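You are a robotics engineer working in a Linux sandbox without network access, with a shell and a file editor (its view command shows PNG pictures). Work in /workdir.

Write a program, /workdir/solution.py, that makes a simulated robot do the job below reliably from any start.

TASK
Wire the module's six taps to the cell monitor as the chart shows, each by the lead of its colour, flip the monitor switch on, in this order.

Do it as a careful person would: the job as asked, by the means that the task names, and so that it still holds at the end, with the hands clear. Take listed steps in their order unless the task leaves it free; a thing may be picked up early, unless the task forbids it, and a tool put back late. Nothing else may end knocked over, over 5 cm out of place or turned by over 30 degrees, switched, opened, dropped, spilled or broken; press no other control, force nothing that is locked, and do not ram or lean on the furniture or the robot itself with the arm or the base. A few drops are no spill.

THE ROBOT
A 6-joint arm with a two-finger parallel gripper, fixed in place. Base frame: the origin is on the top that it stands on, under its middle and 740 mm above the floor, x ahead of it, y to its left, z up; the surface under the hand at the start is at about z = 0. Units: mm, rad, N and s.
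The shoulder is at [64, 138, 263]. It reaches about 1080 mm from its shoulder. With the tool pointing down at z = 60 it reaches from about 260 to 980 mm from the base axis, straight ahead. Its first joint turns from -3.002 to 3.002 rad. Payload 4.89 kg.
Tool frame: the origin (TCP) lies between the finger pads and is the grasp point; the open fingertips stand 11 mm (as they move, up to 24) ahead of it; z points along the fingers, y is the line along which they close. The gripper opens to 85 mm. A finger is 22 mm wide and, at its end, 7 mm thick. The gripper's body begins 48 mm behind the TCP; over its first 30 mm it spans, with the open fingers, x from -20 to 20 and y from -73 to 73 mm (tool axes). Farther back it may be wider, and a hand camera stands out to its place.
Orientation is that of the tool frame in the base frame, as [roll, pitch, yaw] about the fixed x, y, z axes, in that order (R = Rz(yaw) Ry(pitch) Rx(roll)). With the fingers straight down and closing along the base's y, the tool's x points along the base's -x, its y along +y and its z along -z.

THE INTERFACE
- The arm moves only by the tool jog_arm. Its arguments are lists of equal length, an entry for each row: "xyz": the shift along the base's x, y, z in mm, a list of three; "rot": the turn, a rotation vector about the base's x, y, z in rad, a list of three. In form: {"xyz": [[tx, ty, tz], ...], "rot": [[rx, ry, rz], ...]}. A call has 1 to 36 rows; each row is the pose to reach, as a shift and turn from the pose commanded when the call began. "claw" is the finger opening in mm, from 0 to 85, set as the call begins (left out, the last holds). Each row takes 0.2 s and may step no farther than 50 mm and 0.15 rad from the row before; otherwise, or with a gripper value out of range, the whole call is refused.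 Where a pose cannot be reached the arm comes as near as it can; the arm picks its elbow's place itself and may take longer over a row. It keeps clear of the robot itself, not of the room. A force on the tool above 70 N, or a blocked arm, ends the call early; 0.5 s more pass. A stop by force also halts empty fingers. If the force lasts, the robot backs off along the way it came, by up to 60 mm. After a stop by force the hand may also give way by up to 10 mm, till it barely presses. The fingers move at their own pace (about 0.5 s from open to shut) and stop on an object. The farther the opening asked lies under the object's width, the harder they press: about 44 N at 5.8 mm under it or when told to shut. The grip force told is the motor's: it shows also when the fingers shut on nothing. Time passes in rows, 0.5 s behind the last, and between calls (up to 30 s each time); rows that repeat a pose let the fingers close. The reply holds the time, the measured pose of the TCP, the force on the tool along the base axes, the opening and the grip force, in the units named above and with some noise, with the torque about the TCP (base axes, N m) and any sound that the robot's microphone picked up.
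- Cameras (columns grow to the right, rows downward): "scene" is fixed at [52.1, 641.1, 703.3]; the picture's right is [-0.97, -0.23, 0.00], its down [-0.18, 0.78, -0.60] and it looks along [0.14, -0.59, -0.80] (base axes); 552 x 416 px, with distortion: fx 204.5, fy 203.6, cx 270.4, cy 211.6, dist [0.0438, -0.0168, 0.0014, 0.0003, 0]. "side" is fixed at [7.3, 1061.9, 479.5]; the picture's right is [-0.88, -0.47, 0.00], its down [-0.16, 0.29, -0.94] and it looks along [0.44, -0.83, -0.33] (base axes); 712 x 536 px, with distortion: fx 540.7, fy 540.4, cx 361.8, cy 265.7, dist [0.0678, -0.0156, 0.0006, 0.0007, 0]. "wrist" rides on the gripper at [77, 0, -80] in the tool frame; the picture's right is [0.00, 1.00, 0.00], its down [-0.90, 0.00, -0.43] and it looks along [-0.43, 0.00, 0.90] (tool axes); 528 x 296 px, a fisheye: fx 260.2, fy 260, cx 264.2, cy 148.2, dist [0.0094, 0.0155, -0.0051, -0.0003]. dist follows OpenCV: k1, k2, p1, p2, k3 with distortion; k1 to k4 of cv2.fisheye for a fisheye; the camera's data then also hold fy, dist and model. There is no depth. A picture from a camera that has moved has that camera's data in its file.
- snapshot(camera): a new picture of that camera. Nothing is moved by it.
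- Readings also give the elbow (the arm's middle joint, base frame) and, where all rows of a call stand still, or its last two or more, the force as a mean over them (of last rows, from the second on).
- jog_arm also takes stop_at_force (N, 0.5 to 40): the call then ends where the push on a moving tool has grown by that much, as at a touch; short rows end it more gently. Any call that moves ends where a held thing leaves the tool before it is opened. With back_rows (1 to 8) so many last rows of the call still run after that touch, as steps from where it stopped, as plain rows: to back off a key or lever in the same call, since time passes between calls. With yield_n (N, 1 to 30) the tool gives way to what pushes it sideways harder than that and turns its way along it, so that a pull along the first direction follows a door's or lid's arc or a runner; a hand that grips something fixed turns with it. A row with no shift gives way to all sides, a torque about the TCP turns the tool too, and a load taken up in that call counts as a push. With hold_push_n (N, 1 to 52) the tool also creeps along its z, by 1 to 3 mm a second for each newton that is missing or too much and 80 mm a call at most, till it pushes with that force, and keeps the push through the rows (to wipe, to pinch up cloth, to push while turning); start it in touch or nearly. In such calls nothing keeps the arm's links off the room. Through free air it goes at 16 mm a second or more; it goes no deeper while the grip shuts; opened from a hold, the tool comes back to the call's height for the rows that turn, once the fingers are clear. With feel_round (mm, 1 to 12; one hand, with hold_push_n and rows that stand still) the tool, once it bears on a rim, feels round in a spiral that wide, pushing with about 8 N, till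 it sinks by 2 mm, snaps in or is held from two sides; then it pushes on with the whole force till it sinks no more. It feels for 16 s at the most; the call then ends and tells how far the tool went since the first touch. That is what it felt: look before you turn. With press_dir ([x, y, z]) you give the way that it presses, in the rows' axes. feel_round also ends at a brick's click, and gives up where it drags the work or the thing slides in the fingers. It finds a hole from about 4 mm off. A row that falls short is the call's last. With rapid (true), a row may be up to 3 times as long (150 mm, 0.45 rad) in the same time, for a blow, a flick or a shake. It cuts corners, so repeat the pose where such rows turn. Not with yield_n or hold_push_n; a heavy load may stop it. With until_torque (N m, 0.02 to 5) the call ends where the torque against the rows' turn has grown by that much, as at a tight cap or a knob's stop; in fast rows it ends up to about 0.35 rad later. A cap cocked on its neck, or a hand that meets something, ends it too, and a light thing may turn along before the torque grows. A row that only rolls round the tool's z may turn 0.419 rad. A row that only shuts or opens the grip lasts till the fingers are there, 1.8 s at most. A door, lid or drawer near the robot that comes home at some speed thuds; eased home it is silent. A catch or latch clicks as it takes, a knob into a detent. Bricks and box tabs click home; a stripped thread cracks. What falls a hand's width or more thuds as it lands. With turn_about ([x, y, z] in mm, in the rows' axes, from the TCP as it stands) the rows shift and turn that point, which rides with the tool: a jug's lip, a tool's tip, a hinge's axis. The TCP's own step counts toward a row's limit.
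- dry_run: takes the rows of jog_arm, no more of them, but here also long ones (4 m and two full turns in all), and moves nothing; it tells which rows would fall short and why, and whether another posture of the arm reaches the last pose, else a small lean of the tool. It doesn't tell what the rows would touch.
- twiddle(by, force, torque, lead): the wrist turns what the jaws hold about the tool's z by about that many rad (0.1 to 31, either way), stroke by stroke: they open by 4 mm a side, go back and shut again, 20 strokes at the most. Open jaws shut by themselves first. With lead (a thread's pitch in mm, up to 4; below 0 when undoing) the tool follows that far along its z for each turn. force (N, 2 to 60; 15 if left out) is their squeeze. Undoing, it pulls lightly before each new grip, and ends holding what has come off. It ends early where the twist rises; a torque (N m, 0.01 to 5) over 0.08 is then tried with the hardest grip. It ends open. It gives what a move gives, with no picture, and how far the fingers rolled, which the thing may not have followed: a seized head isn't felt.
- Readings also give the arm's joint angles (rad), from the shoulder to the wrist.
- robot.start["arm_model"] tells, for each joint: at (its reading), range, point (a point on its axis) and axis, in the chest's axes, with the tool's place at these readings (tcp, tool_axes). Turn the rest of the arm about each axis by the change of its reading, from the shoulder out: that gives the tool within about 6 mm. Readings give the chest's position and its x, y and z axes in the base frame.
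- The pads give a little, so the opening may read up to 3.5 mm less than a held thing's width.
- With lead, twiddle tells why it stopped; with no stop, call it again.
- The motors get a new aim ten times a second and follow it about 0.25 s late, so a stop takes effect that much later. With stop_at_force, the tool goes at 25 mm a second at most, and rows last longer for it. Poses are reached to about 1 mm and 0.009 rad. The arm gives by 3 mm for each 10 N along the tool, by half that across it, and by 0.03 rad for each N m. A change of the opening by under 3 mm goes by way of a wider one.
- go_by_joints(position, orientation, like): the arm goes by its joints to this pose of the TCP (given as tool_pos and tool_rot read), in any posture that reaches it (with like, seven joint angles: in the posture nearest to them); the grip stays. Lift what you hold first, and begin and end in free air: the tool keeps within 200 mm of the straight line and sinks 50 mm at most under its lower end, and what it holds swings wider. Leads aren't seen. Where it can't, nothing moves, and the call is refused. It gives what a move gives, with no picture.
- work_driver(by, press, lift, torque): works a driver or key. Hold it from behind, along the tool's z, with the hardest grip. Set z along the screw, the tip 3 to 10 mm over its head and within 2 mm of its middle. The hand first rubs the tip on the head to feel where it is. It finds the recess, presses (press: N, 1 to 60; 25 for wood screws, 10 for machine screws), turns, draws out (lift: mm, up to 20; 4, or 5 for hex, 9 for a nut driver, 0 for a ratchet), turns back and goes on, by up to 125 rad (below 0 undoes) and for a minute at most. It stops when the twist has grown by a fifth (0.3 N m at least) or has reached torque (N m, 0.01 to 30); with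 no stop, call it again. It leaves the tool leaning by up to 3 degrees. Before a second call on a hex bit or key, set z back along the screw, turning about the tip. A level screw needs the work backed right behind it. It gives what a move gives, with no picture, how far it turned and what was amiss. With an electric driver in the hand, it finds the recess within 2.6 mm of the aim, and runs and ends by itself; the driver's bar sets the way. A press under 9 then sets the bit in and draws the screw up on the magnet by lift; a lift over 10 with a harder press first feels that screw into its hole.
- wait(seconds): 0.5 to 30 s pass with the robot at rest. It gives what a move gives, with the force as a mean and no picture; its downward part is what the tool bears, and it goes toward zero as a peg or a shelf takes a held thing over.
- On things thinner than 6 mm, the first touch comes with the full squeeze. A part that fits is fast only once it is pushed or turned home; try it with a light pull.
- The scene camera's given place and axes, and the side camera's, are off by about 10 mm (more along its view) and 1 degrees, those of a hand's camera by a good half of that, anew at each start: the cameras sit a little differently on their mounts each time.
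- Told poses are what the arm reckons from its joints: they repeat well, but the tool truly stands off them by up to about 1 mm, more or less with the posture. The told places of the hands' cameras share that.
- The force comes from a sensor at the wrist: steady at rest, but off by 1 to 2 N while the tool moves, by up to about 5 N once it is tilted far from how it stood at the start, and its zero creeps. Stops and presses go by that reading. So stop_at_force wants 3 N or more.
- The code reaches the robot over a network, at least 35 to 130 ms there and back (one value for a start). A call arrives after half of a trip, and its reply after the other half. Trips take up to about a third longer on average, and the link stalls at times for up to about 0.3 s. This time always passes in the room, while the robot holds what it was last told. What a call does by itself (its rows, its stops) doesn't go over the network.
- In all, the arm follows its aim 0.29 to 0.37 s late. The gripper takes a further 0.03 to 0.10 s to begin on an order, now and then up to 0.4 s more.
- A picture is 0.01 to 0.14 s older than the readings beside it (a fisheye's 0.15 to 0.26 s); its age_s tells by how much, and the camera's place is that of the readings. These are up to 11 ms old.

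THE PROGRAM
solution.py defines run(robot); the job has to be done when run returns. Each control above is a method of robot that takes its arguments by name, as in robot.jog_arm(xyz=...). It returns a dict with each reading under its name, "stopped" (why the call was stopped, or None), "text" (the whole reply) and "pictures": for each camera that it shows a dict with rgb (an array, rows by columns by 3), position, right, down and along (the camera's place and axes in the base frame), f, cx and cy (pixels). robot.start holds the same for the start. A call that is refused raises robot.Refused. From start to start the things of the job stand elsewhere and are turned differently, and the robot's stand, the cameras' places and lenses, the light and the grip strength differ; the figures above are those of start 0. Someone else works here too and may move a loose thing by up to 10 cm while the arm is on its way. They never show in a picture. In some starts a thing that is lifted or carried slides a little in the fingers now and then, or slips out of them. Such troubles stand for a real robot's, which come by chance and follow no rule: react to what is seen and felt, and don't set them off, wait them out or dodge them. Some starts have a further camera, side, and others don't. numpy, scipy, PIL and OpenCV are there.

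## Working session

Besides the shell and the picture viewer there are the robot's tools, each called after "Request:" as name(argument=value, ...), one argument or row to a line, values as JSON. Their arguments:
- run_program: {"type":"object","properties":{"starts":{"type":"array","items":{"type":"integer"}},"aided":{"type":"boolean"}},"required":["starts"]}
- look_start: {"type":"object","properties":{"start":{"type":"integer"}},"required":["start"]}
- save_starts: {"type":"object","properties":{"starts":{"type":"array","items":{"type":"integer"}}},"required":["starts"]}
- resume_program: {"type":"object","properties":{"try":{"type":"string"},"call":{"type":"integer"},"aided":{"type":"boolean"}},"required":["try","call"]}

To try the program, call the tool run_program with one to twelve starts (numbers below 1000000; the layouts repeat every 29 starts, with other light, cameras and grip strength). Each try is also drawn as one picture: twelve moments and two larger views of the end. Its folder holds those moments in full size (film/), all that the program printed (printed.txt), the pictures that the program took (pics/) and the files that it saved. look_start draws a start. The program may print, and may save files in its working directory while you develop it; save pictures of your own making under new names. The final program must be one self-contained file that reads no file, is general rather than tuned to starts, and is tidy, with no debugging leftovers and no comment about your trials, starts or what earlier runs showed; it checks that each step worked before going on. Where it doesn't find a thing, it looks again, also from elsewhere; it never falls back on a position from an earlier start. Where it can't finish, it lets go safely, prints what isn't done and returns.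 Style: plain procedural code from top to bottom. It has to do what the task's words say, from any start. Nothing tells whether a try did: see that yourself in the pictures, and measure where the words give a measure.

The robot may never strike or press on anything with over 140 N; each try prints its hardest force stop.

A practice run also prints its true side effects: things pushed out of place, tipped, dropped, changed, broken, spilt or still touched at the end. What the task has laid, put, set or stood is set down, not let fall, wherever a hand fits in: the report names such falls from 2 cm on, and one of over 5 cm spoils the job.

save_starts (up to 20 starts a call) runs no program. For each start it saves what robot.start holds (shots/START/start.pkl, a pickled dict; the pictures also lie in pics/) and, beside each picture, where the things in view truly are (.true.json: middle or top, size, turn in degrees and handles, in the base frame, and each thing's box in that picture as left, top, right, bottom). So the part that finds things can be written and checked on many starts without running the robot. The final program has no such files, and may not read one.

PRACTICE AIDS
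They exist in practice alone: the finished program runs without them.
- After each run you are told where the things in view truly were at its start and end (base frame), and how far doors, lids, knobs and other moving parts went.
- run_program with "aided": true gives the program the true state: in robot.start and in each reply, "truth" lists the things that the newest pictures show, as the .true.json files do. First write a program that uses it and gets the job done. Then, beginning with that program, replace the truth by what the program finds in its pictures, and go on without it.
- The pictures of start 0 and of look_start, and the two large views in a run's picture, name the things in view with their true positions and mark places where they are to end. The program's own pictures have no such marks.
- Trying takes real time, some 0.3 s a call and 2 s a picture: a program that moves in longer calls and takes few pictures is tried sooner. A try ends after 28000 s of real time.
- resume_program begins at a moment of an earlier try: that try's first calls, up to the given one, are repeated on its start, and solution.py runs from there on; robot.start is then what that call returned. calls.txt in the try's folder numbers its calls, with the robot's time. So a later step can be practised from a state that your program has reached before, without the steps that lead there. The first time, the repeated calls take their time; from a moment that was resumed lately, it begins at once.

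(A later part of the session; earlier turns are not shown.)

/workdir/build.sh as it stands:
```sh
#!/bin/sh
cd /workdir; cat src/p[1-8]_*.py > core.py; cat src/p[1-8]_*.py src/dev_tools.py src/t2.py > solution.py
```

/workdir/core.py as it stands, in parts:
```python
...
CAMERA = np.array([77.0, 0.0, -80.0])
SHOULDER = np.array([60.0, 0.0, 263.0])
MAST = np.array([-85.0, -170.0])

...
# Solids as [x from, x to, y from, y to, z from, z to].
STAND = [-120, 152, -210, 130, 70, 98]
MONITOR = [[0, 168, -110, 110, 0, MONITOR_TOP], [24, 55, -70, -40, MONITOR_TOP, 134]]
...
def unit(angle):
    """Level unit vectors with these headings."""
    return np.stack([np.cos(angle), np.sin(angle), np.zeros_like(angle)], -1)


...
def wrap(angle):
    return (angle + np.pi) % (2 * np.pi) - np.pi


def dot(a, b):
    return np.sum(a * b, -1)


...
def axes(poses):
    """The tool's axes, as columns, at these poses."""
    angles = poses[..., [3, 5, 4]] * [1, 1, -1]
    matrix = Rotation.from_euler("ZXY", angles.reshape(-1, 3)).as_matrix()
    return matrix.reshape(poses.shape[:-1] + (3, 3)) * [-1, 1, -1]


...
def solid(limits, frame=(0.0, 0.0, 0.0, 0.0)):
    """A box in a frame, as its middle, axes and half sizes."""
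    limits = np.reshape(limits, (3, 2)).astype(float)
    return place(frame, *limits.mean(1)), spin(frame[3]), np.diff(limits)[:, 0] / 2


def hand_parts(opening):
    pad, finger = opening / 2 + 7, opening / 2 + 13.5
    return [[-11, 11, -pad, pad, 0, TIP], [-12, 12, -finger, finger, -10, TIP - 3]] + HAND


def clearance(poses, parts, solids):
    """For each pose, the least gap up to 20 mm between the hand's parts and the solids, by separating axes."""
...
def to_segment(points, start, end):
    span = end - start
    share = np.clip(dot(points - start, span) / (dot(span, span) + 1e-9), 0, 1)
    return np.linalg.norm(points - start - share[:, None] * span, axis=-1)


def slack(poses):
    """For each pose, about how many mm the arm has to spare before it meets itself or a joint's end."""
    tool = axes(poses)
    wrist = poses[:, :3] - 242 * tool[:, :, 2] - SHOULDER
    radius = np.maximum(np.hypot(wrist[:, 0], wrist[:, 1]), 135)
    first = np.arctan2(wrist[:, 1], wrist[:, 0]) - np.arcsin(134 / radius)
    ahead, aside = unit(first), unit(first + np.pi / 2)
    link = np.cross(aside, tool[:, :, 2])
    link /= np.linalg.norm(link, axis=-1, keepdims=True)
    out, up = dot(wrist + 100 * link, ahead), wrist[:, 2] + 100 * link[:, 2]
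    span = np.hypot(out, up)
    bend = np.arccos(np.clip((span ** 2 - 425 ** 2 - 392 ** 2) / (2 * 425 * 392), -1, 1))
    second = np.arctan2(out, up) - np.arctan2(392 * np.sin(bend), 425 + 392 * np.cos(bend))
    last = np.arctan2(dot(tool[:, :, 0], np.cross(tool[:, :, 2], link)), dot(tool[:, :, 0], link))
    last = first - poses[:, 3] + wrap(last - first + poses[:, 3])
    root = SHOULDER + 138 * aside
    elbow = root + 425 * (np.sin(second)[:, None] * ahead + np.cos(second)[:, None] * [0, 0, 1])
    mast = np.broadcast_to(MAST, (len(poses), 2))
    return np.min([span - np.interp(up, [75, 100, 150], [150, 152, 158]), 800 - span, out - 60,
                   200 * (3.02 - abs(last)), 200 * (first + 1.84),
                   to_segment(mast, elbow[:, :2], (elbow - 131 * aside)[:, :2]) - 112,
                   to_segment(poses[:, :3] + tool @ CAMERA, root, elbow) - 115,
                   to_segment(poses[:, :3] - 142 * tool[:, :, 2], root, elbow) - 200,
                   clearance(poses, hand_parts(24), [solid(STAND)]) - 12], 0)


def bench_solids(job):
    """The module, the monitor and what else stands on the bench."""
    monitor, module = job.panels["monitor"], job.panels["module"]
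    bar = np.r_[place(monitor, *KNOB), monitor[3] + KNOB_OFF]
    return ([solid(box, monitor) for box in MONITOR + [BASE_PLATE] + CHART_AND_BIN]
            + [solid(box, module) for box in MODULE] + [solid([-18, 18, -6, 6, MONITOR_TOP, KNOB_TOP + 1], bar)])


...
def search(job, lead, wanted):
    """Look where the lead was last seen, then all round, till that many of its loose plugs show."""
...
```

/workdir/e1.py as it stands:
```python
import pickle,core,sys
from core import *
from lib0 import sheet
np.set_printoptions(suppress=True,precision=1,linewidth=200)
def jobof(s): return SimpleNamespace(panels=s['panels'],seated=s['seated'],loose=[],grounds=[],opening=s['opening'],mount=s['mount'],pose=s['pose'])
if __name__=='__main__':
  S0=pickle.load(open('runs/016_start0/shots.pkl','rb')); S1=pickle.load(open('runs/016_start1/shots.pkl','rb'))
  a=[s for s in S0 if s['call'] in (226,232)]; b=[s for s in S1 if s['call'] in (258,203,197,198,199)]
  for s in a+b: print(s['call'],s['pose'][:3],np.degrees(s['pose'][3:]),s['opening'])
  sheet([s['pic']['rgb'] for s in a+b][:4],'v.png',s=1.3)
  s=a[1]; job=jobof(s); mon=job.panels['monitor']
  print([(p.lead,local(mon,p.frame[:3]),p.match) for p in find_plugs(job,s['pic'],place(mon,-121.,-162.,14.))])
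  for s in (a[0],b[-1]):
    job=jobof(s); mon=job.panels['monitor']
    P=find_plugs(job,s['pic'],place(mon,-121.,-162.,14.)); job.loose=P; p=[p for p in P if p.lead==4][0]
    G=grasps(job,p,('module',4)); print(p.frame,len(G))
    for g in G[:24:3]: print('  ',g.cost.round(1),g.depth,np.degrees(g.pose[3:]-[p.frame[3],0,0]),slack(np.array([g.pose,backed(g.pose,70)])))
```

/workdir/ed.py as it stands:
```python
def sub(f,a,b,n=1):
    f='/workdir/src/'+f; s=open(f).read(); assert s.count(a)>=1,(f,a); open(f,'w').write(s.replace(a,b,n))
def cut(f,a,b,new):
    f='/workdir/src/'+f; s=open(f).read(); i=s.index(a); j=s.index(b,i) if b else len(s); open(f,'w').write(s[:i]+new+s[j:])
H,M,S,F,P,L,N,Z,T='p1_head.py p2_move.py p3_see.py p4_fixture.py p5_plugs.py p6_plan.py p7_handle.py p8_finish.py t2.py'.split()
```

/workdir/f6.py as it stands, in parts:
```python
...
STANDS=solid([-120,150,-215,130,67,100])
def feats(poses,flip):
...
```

```bash
cd /workdir; head -c 400 runs/028_start16/log.txt; sed -i 's/027_start16/028_start16/' f6.py; python f6.py
```

```text
[161 0s] [ 272.8  -256.2   199.5    -0.8    -0.01   -0.01] [-1.285, 0.222, 0.0, 1.997, -0.925, -1.58, 2.662]
Counter({('the arm would meet the', True): 1023, ('joint 4 at its end (1 ', False): 193, ('', True): 47, ('the arm would meet the', False): 19, ('joint 4 at its end (1 ', True): 11, ('joint 6 at its end (1 ', False): 5, ('joint 6 at its end (1 ', True): 2})
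{'span': array([425.26]), 'first': array([-1.26]), 'second': array([0.1]), 'bend': array([2.05]), 'fourth': array([-0.99]), 'last': array([2.34]), 'out': array([370.73]), 'w2': array([248.5]), 'w2back': array([243.48]), 'w2in': array([203.73]), 'flange': array([258.52]), 'body': array([265.54]), 'cam': array([219.85]), 'camcol': array([235.71]), 'bodycol': array([304.5]), 'flcol': array([320.92]), 'melbow': array([210.63]), 'mfore': array([196.59]), 'mw': array([357.72]), 'stand': array([20.]), 'standbody': array([20.])}
span ok pct [193.14 228.75 239.73 656.34] | bad radial [180.2  219.64 246.63 344.96] | bad tang [215.91 314.6  428.73 540.63]
first ok pct [-2.36 -2.2  -1.99  0.38] | bad radial [-2.39 -1.91 -1.28 -0.45] | bad tang [-2.12 -2.03 -1.97 -1.9 ]
second ok pct [-0.49 -0.32 -0.12  0.97] | bad radial [-0.58 -0.12  0.27  0.56] | bad tang [-0.13  0.19  0.47  0.67]
bend ok pct [1.28 1.29 1.49 2.67] | bad radial [1.72 2.27 2.53 2.6 ] | bad tang [1.4  1.7  2.04 2.35]
fourth ok pct [-1.18 -1.17 -1.13  0.74] | bad radial [-1.1  -0.81 -0.43 -0.05] | bad tang [-1.18 -0.99 -0.62 -0.18]
last ok pct [-1.46 -1.05 -0.73  3.1 ] | bad radial [-1.52 -0.46  0.97  2.23] | bad tang [-1.02 -0.66  0.65  1.99]
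out ok pct [143.11 185.12 226.04 656.02] | bad radial [118.24 202.38 230.63 340.9 ] | bad tang [210.01 292.72 416.45 536.51]
w2 ok pct [110.02 113.55 126.11 334.83] | bad radial [ 96.58 105.52 129.33 203.83] | bad tang [126.37 186.06 261.77 311.17]
w2back ok pct [ 96.03 102.04 110.78 296.99] | bad radial [ 83.46  93.97 118.95 192.97] | bad tang [ 99.07 171.53 240.83 280.55]
w2in ok pct [ 65.52  69.05  82.88 310.14] | bad radial [ 51.69  61.27  89.46 161.98] | bad tang [ 88.12 147.96 222.96 278.92]
flange ok pct [119.1  126.42 144.83 415.28] | bad radial [101.71 120.13 156.65 236.7 ] | bad tang [177.05 222.71 306.18 380.14]
body ok pct [131.55 139.87 160.53 473.99] | bad radial [116.4  134.47 195.98 268.35] | bad tang [183.91 248.91 338.66 430.14]
cam ok pct [ 95.82 122.1  164.93 508.1 ] | bad radial [ 87.05 162.14 221.73 298.74] | bad tang [203.59 280.87 376.48 452.79]
camcol ok pct [ 84.32 104.   132.35 596.83] | bad radial [ 74.46 114.34 216.3  308.13] | bad tang [171.64 271.91 387.99 505.66]
bodycol ok pct [133.39 151.73 174.11 535.41] | bad radial [128.1  155.44 203.18 274.66] | bad tang [229.61 268.22 357.21 474.41]
flcol ok pct [149.04 168.76 186.59 551.46] | bad radial [140.73 168.22 197.53 270.05] | bad tang [210.14 258.92 352.61 462.08]
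melbow ok pct [ 75.99  78.34  89.2  536.72] | bad radial [ 70.08 117.74 222.12 299.4 ] | bad tang [ 70.07  73.73  85.27 165.18]
mfore ok pct [ 65.36  72.37  84.51 536.72] | bad radial [ 59.71  88.45 197.9  281.04] | bad tang [59.89 69.74 78.4  90.39]
mw ok pct [127.33 150.33 198.09 660.59] | bad radial [120.01 217.91 300.96 374.42] | bad tang [126.35 190.08 231.03 286.07]
stand ok pct [-13.73  -7.25   0.75  20.  ] | bad radial [-21.16  -9.2   20.    20.  ] | bad tang [-12.66   7.84  20.    20.  ]
standbody ok pct [-13.73  -6.3    4.52  20.  ] | bad radial [-21.16  -6.48  20.    20.  ] | bad tang [-12.66  17.77  20.    20.  ]
```

```bash
cd /workdir; cat > f7.py <<'E'
from f6 import *
def load(run):
    D=pickle.load(open(f'runs/{run}/dry.pkl','rb')); B=[];OK=[];L=[]
    for po,t in D:
        m=re.search(r'\(row (\d+): (.*?); short by ([\d.]+) mm and ([\d.]+) rad',t)
        row=int(m[1]) if m else 99; why=m[2][:22] if m else ''
        OK+=list(po[:row-1])
        if 2<row<99 and why.startswith('the arm'): B.append(po[row-1]); L.append(po[row-2])
    return np.array(OK),np.array(B),np.array(L)
def cand(poses,flip):
    tool = axes(poses); z=tool[:,:,2]; n=len(poses)
    wrist = poses[:, :3] - 242 * z - SHOULDER
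    radius = np.maximum(np.hypot(wrist[:, 0], wrist[:, 1]), 135)
    first = np.arctan2(wrist[:, 1], wrist[:, 0]) - np.arcsin(134 / radius)
    ahead, aside = unit(first), unit(first + np.pi / 2)
    link = np.cross(aside, z)*(-1 if flip else 1); link /= np.linalg.norm(link, axis=-1, keepdims=True)
    w1=wrist+100*link; out, up = dot(w1, ahead), w1[:,2]; span = np.hypot(out, up)
    bend = np.arccos(np.clip((span ** 2 - 425 ** 2 - 392 ** 2) / (2 * 425 * 392), -1, 1))
    second = np.arctan2(out, up) - np.arctan2(392 * np.sin(bend), 425 + 392 * np.cos(bend))
    root = SHOULDER + 138 * aside
    elbow = root + 425 * (np.sin(second)[:, None] * ahead + np.cos(second)[:, None] * [0, 0, 1])
    W=wrist+SHOULDER; W1=w1+SHOULDER; one=np.ones((n,1))
    pts={f'z{d}':W+d*z for d in (-70,-50,-25,0,50,100,140,180)}
    pts.update({f'w1_{a}':W1-a*aside for a in (0,60,127,170)}); pts['lk']=W1+40*link; pts['cam']=poses[:,:3]+tool@CAMERA; pts['cam2']=poses[:,:3]+tool@[85,0,-100.]
    segs={'upper':(root,elbow),'house':(SHOULDER*one,root),'house2':(SHOULDER*one,root+40*aside),'col':(one*[60,0,100.],one*[60,0,263.]),'col2':(one*[60,0,100.],one*[60,0,300.]),'root':(root,root)}
    F={f'{p}-{s}':to_segment(pts[p],*segs[s]) for p in pts for s in segs}
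    for mx,my in ((-85,-170),(-75,-160),(-85,-150),(-70,-175),(-100,-170)):
        mast=one*[mx,my]; t=f'm{mx}{my}'
        F[t+'elb']=to_segment(mast,elbow[:,:2],(elbow-131*aside)[:,:2]); F[t+'elb2']=to_segment(mast,elbow[:,:2],(elbow-170*aside)[:,:2])
        F[t+'fore']=to_segment(mast,(elbow-131*aside)[:,:2],(W1-127*aside)[:,:2]); F[t+'w1']=to_segment(mast,W1[:,:2],(W1-170*aside)[:,:2]); F[t+'w1b']=to_segment(mast,W1[:,:2],(W1-127*aside)[:,:2])
        F[t+'up']=to_segment(mast,root[:,:2],elbow[:,:2])
    F['span']=span
    hp=hand_parts(12)
    for k in range(len(hp)): F[f'stand{k}']=clearance(poses,hp[k:k+1],[STANDS])
    return F
if __name__=='__main__':
    N,Fl=load('027_start16'),load('028_start16')
    cat=lambda i:{k:np.r_[a,b] for (k,a),b in zip(cand(N[i],0).items(),cand(Fl[i],1).values())}
    O,B,L=cat(0),cat(1),cat(2); isf=np.r_[np.zeros(len(N[1])),np.ones(len(Fl[1]))]>0
    left=np.ones(len(isf),bool); print(len(left),isf.sum())
    for it in range(12):
        best=None
        for k in O:
            for t in np.percentile(O[k],[0.02,0.05,0.1,0.2,0.4,0.8,1.5]):
                s=((B[k]<t)&left).sum()-0.7*(O[k]<t).sum()
                if best is None or s>best[0]: best=(s,k,t)
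        s,k,t=best; hit=(B[k]<t+4)&left; print(k,round(t,1),'explains',(hit&~isf).sum(),(hit&isf).sum(),'okbelow',(O[k]<t).sum(),'min ok',O[k].min().round(1)); left&=~hit
    print('left',(left&~isf).sum(),(left&isf).sum())
    sl=slack(np.c_[N[1][:,:3],wrap(N[1][:,3]),N[1][:,4:]]); print('old model on normal bad',np.percentile(sl,[50,90,97,100]))
E
python f7.py
```

```text
1809 1023
w1_0-upper 137.6 explains 472 0 okbelow 88 min ok 132.4
z-50-upper 103.0 explains 2 331 okbelow 44 min ok 88.0
z180-house 143.0 explains 78 126 okbelow 88 min ok 118.9
m-100-170fore 89.1 explains 32 167 okbelow 88 min ok 78.9
stand3 -2.9 explains 29 115 okbelow 21 min ok -5.7
stand0 0.2 explains 23 27 okbelow 9 min ok -0.8
m-85-150elb2 53.2 explains 23 44 okbelow 9 min ok 51.4
stand5 -7.3 explains 6 43 okbelow 9 min ok -13.7
m-100-170w1 68.4 explains 41 9 okbelow 22 min ok 62.0
cam2-col 100.8 explains 3 31 okbelow 22 min ok 83.6
stand8 -6.7 explains 5 15 okbelow 9 min ok -12.3
z180-col 143.1 explains 0 9 okbelow 9 min ok 130.1
left 72 106
old model on normal bad [-11.7  -4.1  -0.8   8. ]
```

```bash
cd /workdir; cat > f8.py <<'E'
from f7 import *
from scipy.optimize import minimize
def geo(poses,flip):
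    tool = axes(poses); z=tool[:,:,2]; n=len(poses)
    wrist = poses[:, :3] - 242 * z - SHOULDER
    radius = np.maximum(np.hypot(wrist[:, 0], wrist[:, 1]), 135)
    first = np.arctan2(wrist[:, 1], wrist[:, 0]) - np.arcsin(134 / radius)
    ahead, aside = unit(first), unit(first + np.pi / 2)
    link = np.cross(aside, z)*(-1 if flip else 1); link /= np.linalg.norm(link, axis=-1, keepdims=True)
    w1=wrist+100*link; out, up = dot(w1, ahead), w1[:,2]; span = np.hypot(out, up)
    bend = np.arccos(np.clip((span ** 2 - 425 ** 2 - 392 ** 2) / (2 * 425 * 392), -1, 1))
    second = np.arctan2(out, up) - np.arctan2(392 * np.sin(bend), 425 + 392 * np.cos(bend))
    root = SHOULDER + 138 * aside
    elbow = root + 425 * (np.sin(second)[:, None] * ahead + np.cos(second)[:, None] * [0, 0, 1])
    hp=hand_parts(12)
    return dict(z=z,W=wrist+SHOULDER,W1=w1+SHOULDER,root=root,elbow=elbow,aside=aside,cam=poses[:,:3]+tool@[85,0,-100.],st=clearance(poses,hp,[STANDS]),flip=np.full(n,flip))
N,Fl=load('027_start16'),load('028_start16')
cat=lambda i:{k:np.concatenate([a,b]) for (k,a),b in zip(geo(N[i],0).items(),geo(Fl[i],1).values())}
O,B,L=cat(0),cat(1),cat(2)
names='w1up w2up bodyhouse camcol camup bodyup melb mfore bodycol camhouse'.split()
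def T(g,p):
    one=np.ones((len(g['z']),1)); mast=one*p[10:12]; a=g['aside']; e=g['elbow']; body=g['W']+p[13]*g['z']
    return np.array([to_segment(g['W1'],g['root'],e),to_segment(g['W']-p[12]*g['z'],g['root'],e),to_segment(body,one*SHOULDER,g['root']),
       to_segment(g['cam'],one*[60,0,100.],one*SHOULDER),to_segment(g['cam'],g['root'],e),to_segment(body,g['root'],e),
       to_segment(mast,e[:,:2],(e-p[14]*a)[:,:2]),to_segment(mast,(e-131*a)[:,:2],(g['W1']-127*a)[:,:2]),to_segment(body,one*[60,0,100.],one*SHOULDER),to_segment(g['cam'],one*SHOULDER,g['root'])])-p[:10,None]
p0=np.array([138,103,143,100,110,120,80,89,143,100,-95,-170,50,180,150.])
keep=T(O,p0).min(0)<40; O={k:v[keep] for k,v in O.items()}; keep=B['st']>1; B={k:v[keep] for k,v in B.items()}
sp=lambda x:np.logaddexp(0,x)
def loss(p): return sp(-T(O,p).min(0)/2).sum()+np.minimum(sp(T(B,p).min(0)/2),6).sum()+0.002*((p-p0)**2).sum()
r=minimize(loss,p0,method='Powell',options=dict(maxfev=3000,xtol=0.3,ftol=1e-3)); p=r.x; print(dict(zip(names+['mx','my','back','body','elb'],p.round().tolist())))
t=T(B,p); m=t.min(0)
for k,nm in enumerate(names): s=t.argmin(0)==k; so=T(O,p).argmin(0)==k; print(nm,s.sum(),np.percentile(m[s],[50,80,95,100]) if s.any() else '','ok',np.percentile(T(O,p).min(0)[so],[0,1,5]) if so.any() else '')
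print((m>3).sum(),(m>8).sum(),len(m))
odd=m>8
for j in np.flatnonzero(odd)[:25]: print(B['flip'][j],B['W'][j].round(),B['z'][j].round(1),B['cam'][j].round(),B['st'][j].round(),t[:,j].round())
E
python f8.py
```

```text
{'w1up': 137.0, 'w2up': 105.0, 'bodyhouse': 138.0, 'camcol': 98.0, 'camup': 99.0, 'bodyup': 120.0, 'melb': 64.0, 'mfore': 94.0, 'bodycol': 148.0, 'camhouse': 78.0, 'mx': -94.0, 'my': -154.0, 'back': 42.0, 'body': 157.0, 'elb': 166.0}
w1up 442 [-4.9 -0.6  2.1 58.1] ok [-4.2 -1.4  2.4]
w2up 282 [-5.8 -1.6  6.5 64.7] ok [-8.9 -1.1  2.4]
bodyhouse 217 [-7.4  1.   7.1 12.8] ok [-16.   -6.1  -0.9]
camcol 41 [-2.5  3.4  6.5 13.8] ok [-14.   -9.5   0.2]
camup 7 [-4.1 -0.1  0.6  0.7] ok [-0.9  0.6  4.2]
bodyup 0  ok 
melb 122 [-2.6  2.4  6.8 10.6] ok [-3.9 -1.2  2.9]
mfore 306 [ 2.1  9.8 14.  16.3] ok [-13.8  -8.5   0.9]
bodycol 22 [-2.4  7.  13.7 15.6] ok [-10.5  -4.4   2.3]
camhouse 2 [-7.3 -6.  -5.3 -5.1] ok [2.2 2.4 3.2]
243 106 1441
0 [ 101. -325.  268.] [ 0.3  0.1 -1. ] [  89. -247.  123.] 11.0 [ 48. 171. 178. 151. 171. 196.  33.  15. 178. 189.]
0 [  91. -356.  425.] [ 0.2 -0.2 -1. ] [  69. -311.  268.] 20.0 [113. 246. 209. 213. 198. 227. 192.  15. 237. 216.]
0 [ 249. -189.  249.] [ 0.5 -0.5 -0.7] [ 247. -297.  124.] 20.0 [ 20.  20. 213. 253. 228. 194. 201. 106. 225. 285.]
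0 [ 309. -135.  230.] [ 0.2 -0.7 -0.7] [ 272. -282.  164.] 20.0 [ 56.  29. 249. 255. 211. 207. 288. 165. 227. 287.]
0 [  96. -323.  345.] [-0.  -0.4 -0.9] [  34. -318.  191.] 20.0 [ 54. 148. 221. 221. 225. 239.  70.  12. 235. 240.]
0 [  76. -383.  351.] [ 0.3 -0.1 -1. ] [  33. -393.  192.] 20.0 [109. 233. 234. 296. 291. 252.  90.  11. 258. 311.]
0 [  85. -383.  415.] [-0.2  0.3 -0.9] [ -26. -318.  310.] 20.0 [140. 279. 191. 236. 257. 213. 180.  16. 192. 255.]
0 [  94. -354.  306.] [ 0.2  0.  -1. ] [  65. -410.  153.] 20.0 [ 77. 203. 200. 313. 308. 218.  64.  16. 211. 329.]
0 [250. -88. 427.] [ 0.1  0.2 -1. ] [ 196. -111.  273.] 20.0 [ 35. 159.   8.  78.  72.  26. 362. 118.  67.  81.]
0 [  86. -340.  359.] [-0.2 -0.7 -0.7] [ -26. -410.  258.] 20.0 [ 86. 122. 289. 321. 304. 287.  24.   9. 299. 337.]
0 [ 115. -275.  264.] [-0.4 -0.5 -0.8] [  30. -402.  201.] 20.0 [ 24.  38. 219. 306. 239. 215.  52.  14. 202. 320.]
0 [ 229. -250.  339.] [-0.2  0.3 -0.9] [ 133. -259.  205.] 2.0 [ 58. 196.  84. 171. 191. 104. 183.  86.  88. 195.]
0 [  83. -356.  297.] [-0.1 -0.3 -0.9] [  -7. -381.  161.] 20.0 [ 79. 154. 262. 289. 300. 276.   9.  10. 261. 318.]
0 [  76. -372.  286.] [ 0.4  0.2 -0.9] [  69. -299.  138.] 20.0 [ 97. 233. 189. 202. 210. 207.  57.  10. 206. 229.]
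0 [  73. -373.  243.] [ 0.3  0.4 -0.9] [  43. -280.  109.] 19.0 [100. 238. 176. 183. 218. 194.  24.   8. 168. 233.]
0 [  85. -369.  340.] [-0.4 -0.2 -0.9] [ -43. -365.  235.] 20.0 [ 93. 188. 258. 281. 295. 278.  50.  14. 252. 302.]
0 [  98. -320.  299.] [ 0.2 -0.2 -0.9] [  50. -338.  142.] 20.0 [ 43. 149. 199. 240. 250. 217.  37.  12. 215. 269.]
0 [  76. -380.  356.] [-0.2  0.  -1. ] [  -9. -312.  231.] 20.0 [107. 230. 231. 222. 237. 251.  95.  11. 229. 241.]
0 [ 291. -121.  298.] [-0.2  0.7 -0.7] [183. -50. 195.] 20.0 [ 30. 155.  10.  35.  40.  28. 163. 124.  55.  48.]
0 [  70. -389.  310.] [ 0.1 -0.1 -1. ] [  -1. -414.  163.] 20.0 [106. 218. 251. 321. 329. 269.  36.  10. 255. 346.]
0 [  96. -335.  298.] [ 0.3  0.1 -0.9] [  79. -376.  139.] 20.0 [ 62. 195. 169. 279. 275. 187.  78.  14. 187. 296.]
0 [  71. -385.  264.] [ 0.3  0.2 -0.9] [  66. -430.  105.] 20.0 [103. 231. 218. 333. 336. 236.  21.   9. 215. 357.]
0 [  99. -332.  268.] [ 0.2  0.2 -1. ] [  49. -258.  129.] 11.0 [ 58. 189. 166. 160. 193. 184.  46.  15. 157. 205.]
0 [  86. -361.  337.] [ 0.4 -0.  -0.9] [  82. -407.  178.] 20.0 [ 91. 225. 194. 310. 291. 212. 108.  13. 229. 312.]
0 [  81. -372.  426.] [-0.2  0.1 -1. ] [ -25. -332.  306.] 20.0 [127. 263. 210. 248. 264. 230. 187.  12. 214. 267.]
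```

```bash
cd /workdir; cat > f9.py <<'E'
from f7 import *
im=np.full((700,1600,3),255,np.uint8)
for flip,run in enumerate(('027_start16','028_start16')):
    OK,B,L=load(run); fo,fb=feats(OK,flip),feats(B,flip)
    cb=cand(B,flip); other=(cb['w1_0-upper']<142)|(cb['z-50-upper']<112)|(cb['z180-house']<150)|(fb['stand']<2)|(cb['cam2-col']<108)
    for f,col,sel in ((fo,(0,170,0),np.ones(len(OK),bool)),(fb,(0,0,255),~other)):
        for a,b in zip(f['first'][sel],f['out'][sel]): cv2.circle(im,(int(flip*800+(a+2.4)*800),int(700-b)),2,col,-1) if a<-1.42 else 0
    for v in (-2.2,-2.0,-1.8,-1.6): cv2.line(im,(int(flip*800+(v+2.4)*800),0),(int(flip*800+(v+2.4)*800),700),(0,0,0))
for v in range(0,700,100): cv2.line(im,(0,700-v),(1600,700-v),(180,180,180))
cv2.imwrite('v.png',im)
E
python f9.py
```

```text
(no output)
```

View /workdir/v.png

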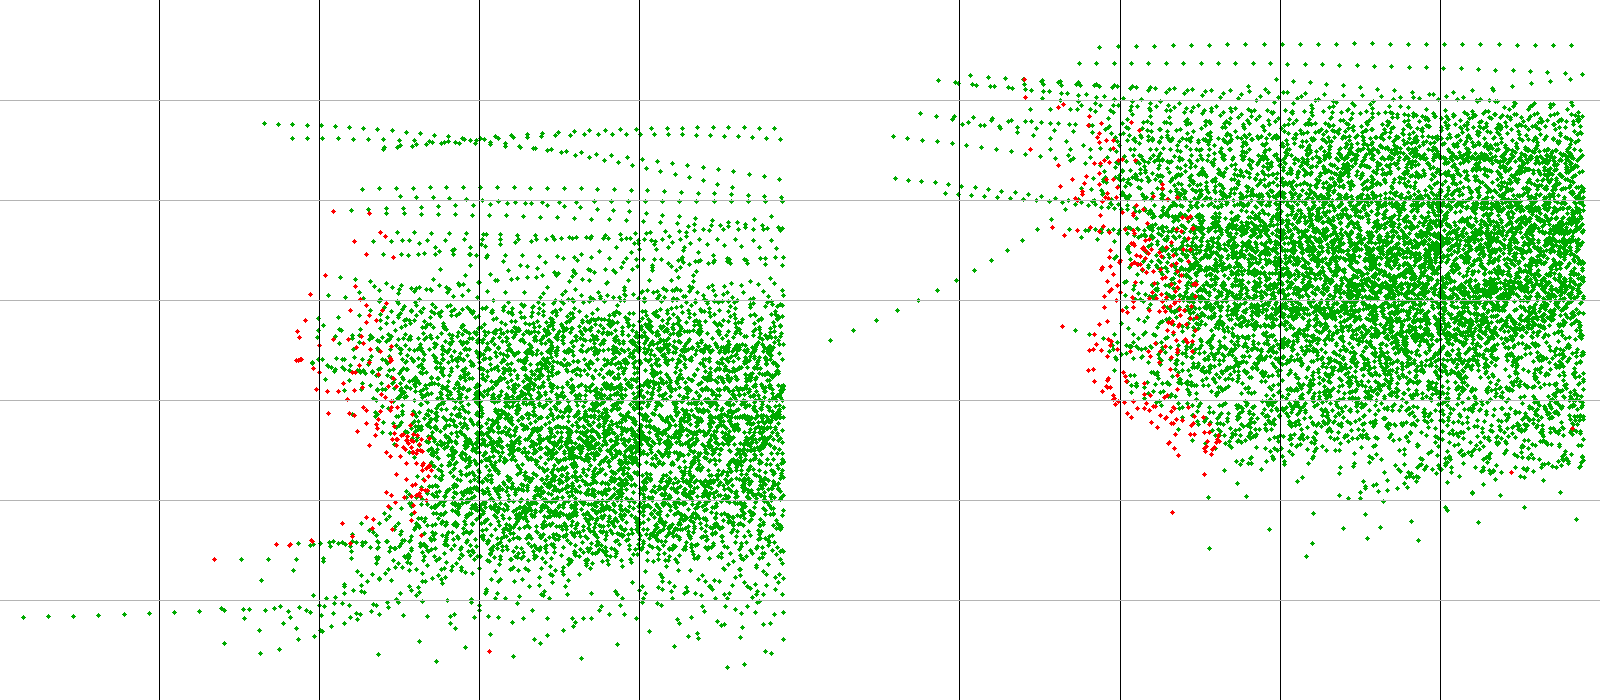

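```bash
cd /workdir; cat > f10.py <<'E'
exec(open('f8.py').read().split('names=')[0])
def other(g):
    one=np.ones((len(g['z']),1)); e=g['elbow']; body=g['W']+160*g['z']
    return np.array([to_segment(g['W1'],g['root'],e)-139,to_segment(g['W']-42*g['z'],g['root'],e)-108,to_segment(body,one*SHOULDER,g['root'])-145,
       to_segment(g['cam'],one*[60,0,100.],one*SHOULDER)-105,to_segment(g['cam'],g['root'],e)-102,to_segment(body,one*[60,0,100.],one*SHOULDER)-155,g['st']-1])
def mastT(g,p):
    one=np.ones((len(g['z']),1)); mast=one*p[:2]; a=g['aside']; e=g['elbow']
    return np.array([to_segment(mast,e[:,:2],(e-p[5]*a)[:,:2])-p[2],to_segment(mast,(e-131*a)[:,:2],(g['W1']-131*a)[:,:2])-p[3],to_segment(mast,g['W1'][:,:2],(g['W1']-p[6]*a)[:,:2])-p[4]])
k=other(B).min(0)>3; B2={n:v[k] for n,v in B.items()}; k=other(O).min(0)>0; O2={n:v[k] for n,v in O.items()}
sp=lambda x:np.logaddexp(0,x)
for p0 in ([-85,-170,95,80,85,131,150.],):
    k=mastT(O2,np.array(p0)).min(0)<40; O3={n:v[k] for n,v in O2.items()}
    r=minimize(lambda p:0.3*np.minimum(sp(-mastT(O3,p).min(0)/2),3).sum()+np.minimum(sp(mastT(B2,p).min(0)/2),8).sum()+0.002*((p-p0)**2).sum(),p0,method='Powell'); p=r.x; print(p.round())
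    t=mastT(B2,p); m=t.min(0)
    for j in range(3): s=(t.argmin(0)==j)&(m<30); print(j,s.sum(),np.percentile(m[s],[5,50,90,100]))
    print((m>30).sum(),len(m))
    for j in np.flatnonzero(m>30)[:20]: print(B2['flip'][j],B2['W'][j].round(),B2['z'][j].round(1),B2['cam'][j].round(),other(B2)[:,j].round())
E
python f10.py
```

```text
[ -87. -165.   89.   89.   80.  131.  148.]
0 36 [-8.5 -5.1  0.8  8.8]
1 334 [-22.9  -6.4   2.2   7.9]
2 50 [-12.5  -3.8   3.9   5.8]
27 447
0 [ 249. -189.  249.] [ 0.5 -0.5 -0.7] [ 247. -297.  124.] [ 18.  17. 208. 246. 225. 220.  19.]
0 [ 309. -135.  230.] [ 0.2 -0.7 -0.7] [ 272. -282.  164.] [ 54.  26. 244. 247. 208. 222.  19.]
0 [ 159. -174.  405.] [ 0.5 -0.1 -0.9] [ 148. -174.  240.] [  4. 127.  12.  90.  52.  95.  19.]
0 [315. -67. 241.] [ 0.2 -0.5 -0.9] [ 266. -144.  103.] [  7.  14. 200. 146. 194. 170.  19.]
0 [322.  -9. 240.] [ 0.5 -0.1 -0.8] [ 383. -103.  118.] [  5.  14. 197. 234. 222. 192.  19.]
0 [227. 203. 241.] [ 0.6 -0.3 -0.7] [372. 134. 201.] [ 15.  15. 191. 234. 183. 158.  19.]
0 [ 283. -137.  254.] [ 0.1 -0.6 -0.8] [ 229. -272.  177.] [ 12.   7. 203. 216. 197. 181.  19.]
0 [266. -43. 425.] [ 0.2 -0.2 -1. ] [ 232. -129.  288.] [  3. 142.  54. 111. 124.  88.  19.]
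0 [292.  10. 421.] [-0.3 -0.  -1. ] [181. -37. 307.] [ 49. 172.   5.  29.  64.  29.  19.]
0 [254. 176. 228.] [ 0.6 -0.4 -0.7] [309.  38. 156.] [ 24.  14. 193. 147. 172. 156.  19.]
0 [249. -60. 423.] [ 0.3  0.  -1. ] [ 267. -142.  280.] [  4. 137.  25. 146. 126.  84.  19.]
0 [321.  62. 233.] [ 0.5 -0.3 -0.8] [349. -55. 119.] [ 20.  15. 214. 190. 209. 185.  19.]
0 [ 213. -175.  414.] [ 0.2  0.3 -0.9] [ 173. -165.  253.] [ 48. 169.   4.  95.  80.  72.  19.]
1 [260. -86. 277.] [-0.2  0.5 -0.9] [255. -88. 111.] [ 96.  26.   7. 109. 126.  11.  10.]
1 [232. -92. 303.] [-0.1  0.3 -1. ] [ 164. -121.  154.] [78.  5.  5. 54. 97.  9. 10.]
1 [255.  -8. 303.] [-0.2 -0.2 -1. ] [ 230. -115.  179.] [ 83.   8.  33. 101. 137.   9.   8.]
1 [ 220. -180.  186.] [ 0.4  0.7 -0.6] [ 306. -149.   48.] [134.  62.  73. 187. 190.  83.  19.]
1 [260. -59. 268.] [-0.   0.3 -1. ] [169. -23. 134.] [94. 18. 47.  6. 60. 39. 11.]
1 [249. -67. 269.] [ 0.   0.3 -1. ] [170. -33. 127.] [85.  9. 45. 10. 67. 43.  7.]
1 [ 223. -114.  287.] [ 0.1  0.4 -0.9] [ 302. -107.  142.] [ 79.   7.   4. 160. 110.  31.  19.]
```

```bash
cd /workdir; cp -r src src_021; cat > e8.py <<'E'
from ed import *
cut(H,'def slack(poses):','def bench_solids','''def slack(job, poses):
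    """For each pose, about how many mm the arm has to spare before it meets itself or a joint's end."""
    tool = axes(poses)
    along = tool[:, :, 2]
    wrist = poses[:, :3] - 242 * along
    radius = np.maximum(np.linalg.norm((wrist - SHOULDER)[:, :2], axis=1), 135)
    first = np.arctan2(wrist[:, 1], wrist[:, 0] - SHOULDER[0]) - np.arcsin(134 / radius)
    ahead, aside = unit(first), unit(first + np.pi / 2)
    link = np.cross(aside, along)
    link /= np.linalg.norm(link, axis=-1, keepdims=True)
    knuckle = wrist + (-100 if job.flipped else 100) * link
    out, up = dot(knuckle - SHOULDER, ahead), knuckle[:, 2] - SHOULDER[2]
    span = np.hypot(out, up)
    bend = np.arccos(np.clip((span ** 2 - 425 ** 2 - 392 ** 2) / (2 * 425 * 392), -1, 1))
    second = np.arctan2(out, up) - np.arctan2(392 * np.sin(bend), 425 + 392 * np.cos(bend))
    fourth = second + bend - np.arctan2(link[:, 2], -dot(link, ahead)) - np.pi * job.flipped
    last = np.arctan2(dot(tool[:, :, 0], np.cross(along, link)), dot(tool[:, :, 0], link))
    last = first - poses[:, 3] + wrap(last - first + poses[:, 3]) + np.pi * job.flipped
    root = SHOULDER + 138 * aside
    elbow = root + 425 * (np.sin(second)[:, None] * ahead + np.cos(second)[:, None] * [0, 0, 1])
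    body, lens, foot = wrist + 160 * along, poses[:, :3] + tool @ [85, 0, -100], SHOULDER - [0, 0, 160]
    chain = [point[:, :2] for point in (elbow, elbow - 131 * aside, knuckle - 131 * aside, knuckle - 140 * aside)]
    return np.min([800 - span, 200 * (fourth + 1.12), 200 * (3.02 - abs(last)), 200 * (first + 2.2),
                   to_segment(knuckle, root, elbow) - 140, to_segment(wrist - 42 * along, root, elbow) - 110,
                   to_segment(knuckle - 131 * aside, foot, SHOULDER) - 100,
                   to_segment(body, SHOULDER, root) - 150, to_segment(body, foot, SHOULDER) - 160,
                   to_segment(lens, root, elbow) - 105, to_segment(lens, foot, SHOULDER) - 110,
                   *[to_segment(MAST, start, end) - 94 for start, end in zip(chain, chain[1:])],
                   clearance(poses, hand_parts(16), [solid(STAND)]) - 1], 0)


''')
sub(H,'MAST = np.array([-85.0, -170.0])','MAST = np.array([-87.0, -165.0])')
sub(H,'STAND = [-120, 152, -210, 130, 70, 98]','STAND = [-120, 150, -215, 130, 68, 100]')
import re,glob
for f in glob.glob('src/p[2-8]*.py'):
    s=open(f).read(); open(f,'w').write(re.sub(r'\bslack\(','slack(job, ',s))
E
python e8.py; ./build.sh; cat > e6.py <<'E'
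from e1 import *
import inspect
src=inspect.getsource(slack).replace('def slack','def terms').replace('return np.min([','return np.array([').replace('- 1], 0)','- 1])')
exec(src)
E
cat > f11.py <<'E'
from f7 import load,re
from e6 import *
for flip,run in enumerate(('027_start16','028_start16')):
    job=SimpleNamespace(flipped=flip); OK,B,L=load(run)
    tb,to=np.delete(terms(job,B),2,0),np.delete(terms(job,OK),2,0); m=tb.min(0)
    print('flip',flip,'bad: slack>0',(m>0).sum(),'>4',(m>4).sum(),'>10',(m>10).sum(),len(m))
    for j in range(len(tb)): print('  ',j+(j>=2),(tb.argmin(0)==j).sum(),np.percentile(m[tb.argmin(0)==j],[50,90,100]) if (tb.argmin(0)==j).any() else '','ok',np.percentile(to[j],[0,0.1]))
    for j in np.flatnonzero(m>6)[:8]: print(B[j,:3],np.degrees(B[j,3:]),tb[:,j].round())
out,panels=pickle.load(open('runs/022_start16/dry.pkl','rb')); R={0:[],1:[]}
for tag,lead,roll,pitch,po,t in out:
    m=re.search(r'\(row (\d+): (.*?); short',t)
    if m and int(m[1])>4: f=int(tag=='f'); R[f].append(np.r_[slack(SimpleNamespace(flipped=f),po[[int(m[1])-1]]),lead,roll,pitch])
for f in R: a=np.array(R[f]); print(np.percentile(a[:,0],[0,10,50,90,100]),a[a[:,0]>0])
E
python f11.py
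```

```text
flip 0 bad: slack>0 27 >4 7 >10 5 786
   0 0  ok [217.9 221.7]
   1 0  ok [490.1 515.7]
   3 0  ok [-34.2  26.2]
   4 455 [-8.4 -2.4  5.6] ok [-7.6 -5.5]
   5 10 [ 1.5 13.3 14.9] ok [-14.   24.2]
   6 0  ok [39.2 44.8]
   7 79 [-13.1  -5.6  -0.3] ok [-21.4  -9.8]
   8 3 [-12.1 -12.1 -12.1] ok [-13.6   4.2]
   9 2 [-7.3 -5.4 -4.9] ok [-2.4 14.3]
   10 5 [-9.6 -7.9 -7.1] ok [-5.6  5.9]
   11 7 [-11.2  -5.5  -4.9] ok [-10.9  -2.2]
   12 97 [-6.8 -0.6  3. ] ok [-26.5 -18.6]
   13 53 [-9.2 -2.2 -0.3] ok [-17.6 -11.6]
   14 75 [-8.9 -2.1 19. ] ok [-9.7 -4.7]
[ 366.5 -301.6   70. ] [ 18.6  18.1 -38.7] [ 630. 1072.  178.   17.   15.   53.  203.  215.  222.  241.  182.   96.   87.   19.]
[ 359.2 -308.9   70. ] [ 52.2 -26.2 -42.4] [ 590. 1102.  242.   53.   24.   82.  239.  217.  205.  242.  267.  156.  148.   19.]
[383.8 133.   70. ] [153.8 -45.1  -2. ] [ 634. 1077.  510.   14.   13.   46.  186.  153.  180.  229.  446.  263.  260.   19.]
[403.2  68.8  70. ] [ 82.1 -20.9 -45.8] [ 624. 1097.  480.   23.   12.   47.  188.  151.  169.  142.  455.  257.  254.   19.]
[439.9 -10.2  35. ] [ 62.   -1.8 -35. ] [ 627. 1072.  382.   19.   13.   50.  209.  180.  206.  185.  385.  223.  217.   19.]
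flip 1 bad: slack>0 14 >4 4 >10 2 1023
   0 0  ok [143.7 146.2]
   1 3 [-10.4  -8.6  -8.1] ok [-11.4  -9.9]
   3 1 [-38.7 -38.7 -38.7] ok [-32.5   0.2]
   4 0  ok [37.8 68.9]
   5 268 [-11.2  -6.1  14. ] ok [-8.3 -5.3]
   6 0  ok [ 93.2 128.1]
   7 159 [-19.9  -7.    1.8] ok [-27. -13.]
   8 43 [-12.9  -2.1   4.4] ok [-23.3  -6.1]
   9 4 [-12.5  -8.1  -7.1] ok [-6.5 10.1]
   10 59 [-15.3  -6.3   5.4] ok [-26.4  -8.1]
   11 84 [-13.6  -7.7  -4.1] ok [-13.  -10.6]
   12 188 [-11.   -3.3   0.5] ok [-26.7 -19.9]
   13 11 [-10.4  -5.4  -4.2] ok [-12.1  12.7]
   14 203 [-9.2 -4.  19. ] ok [-14.7  -8.3]
[319.3 -18.7  35. ] [ 87.5  43.1 -31.5] [491. 112. 153. 133.  60. 172.  68.  78. 187. 182. 179. 120. 113.  19.]
[387.4  41.7  35. ] [190.1 -45.8 -24.9] [564. 234. 204.  75.  14. 116.  83. 114. 128. 215. 207. 140. 133.  19.]
[-11.   -8.6  -6.1  -3.    0.7] [[ 0.7  4.  45.  -5. ]]
[-13.1 -10.9  -6.9  -4.9  -3.3] []
```

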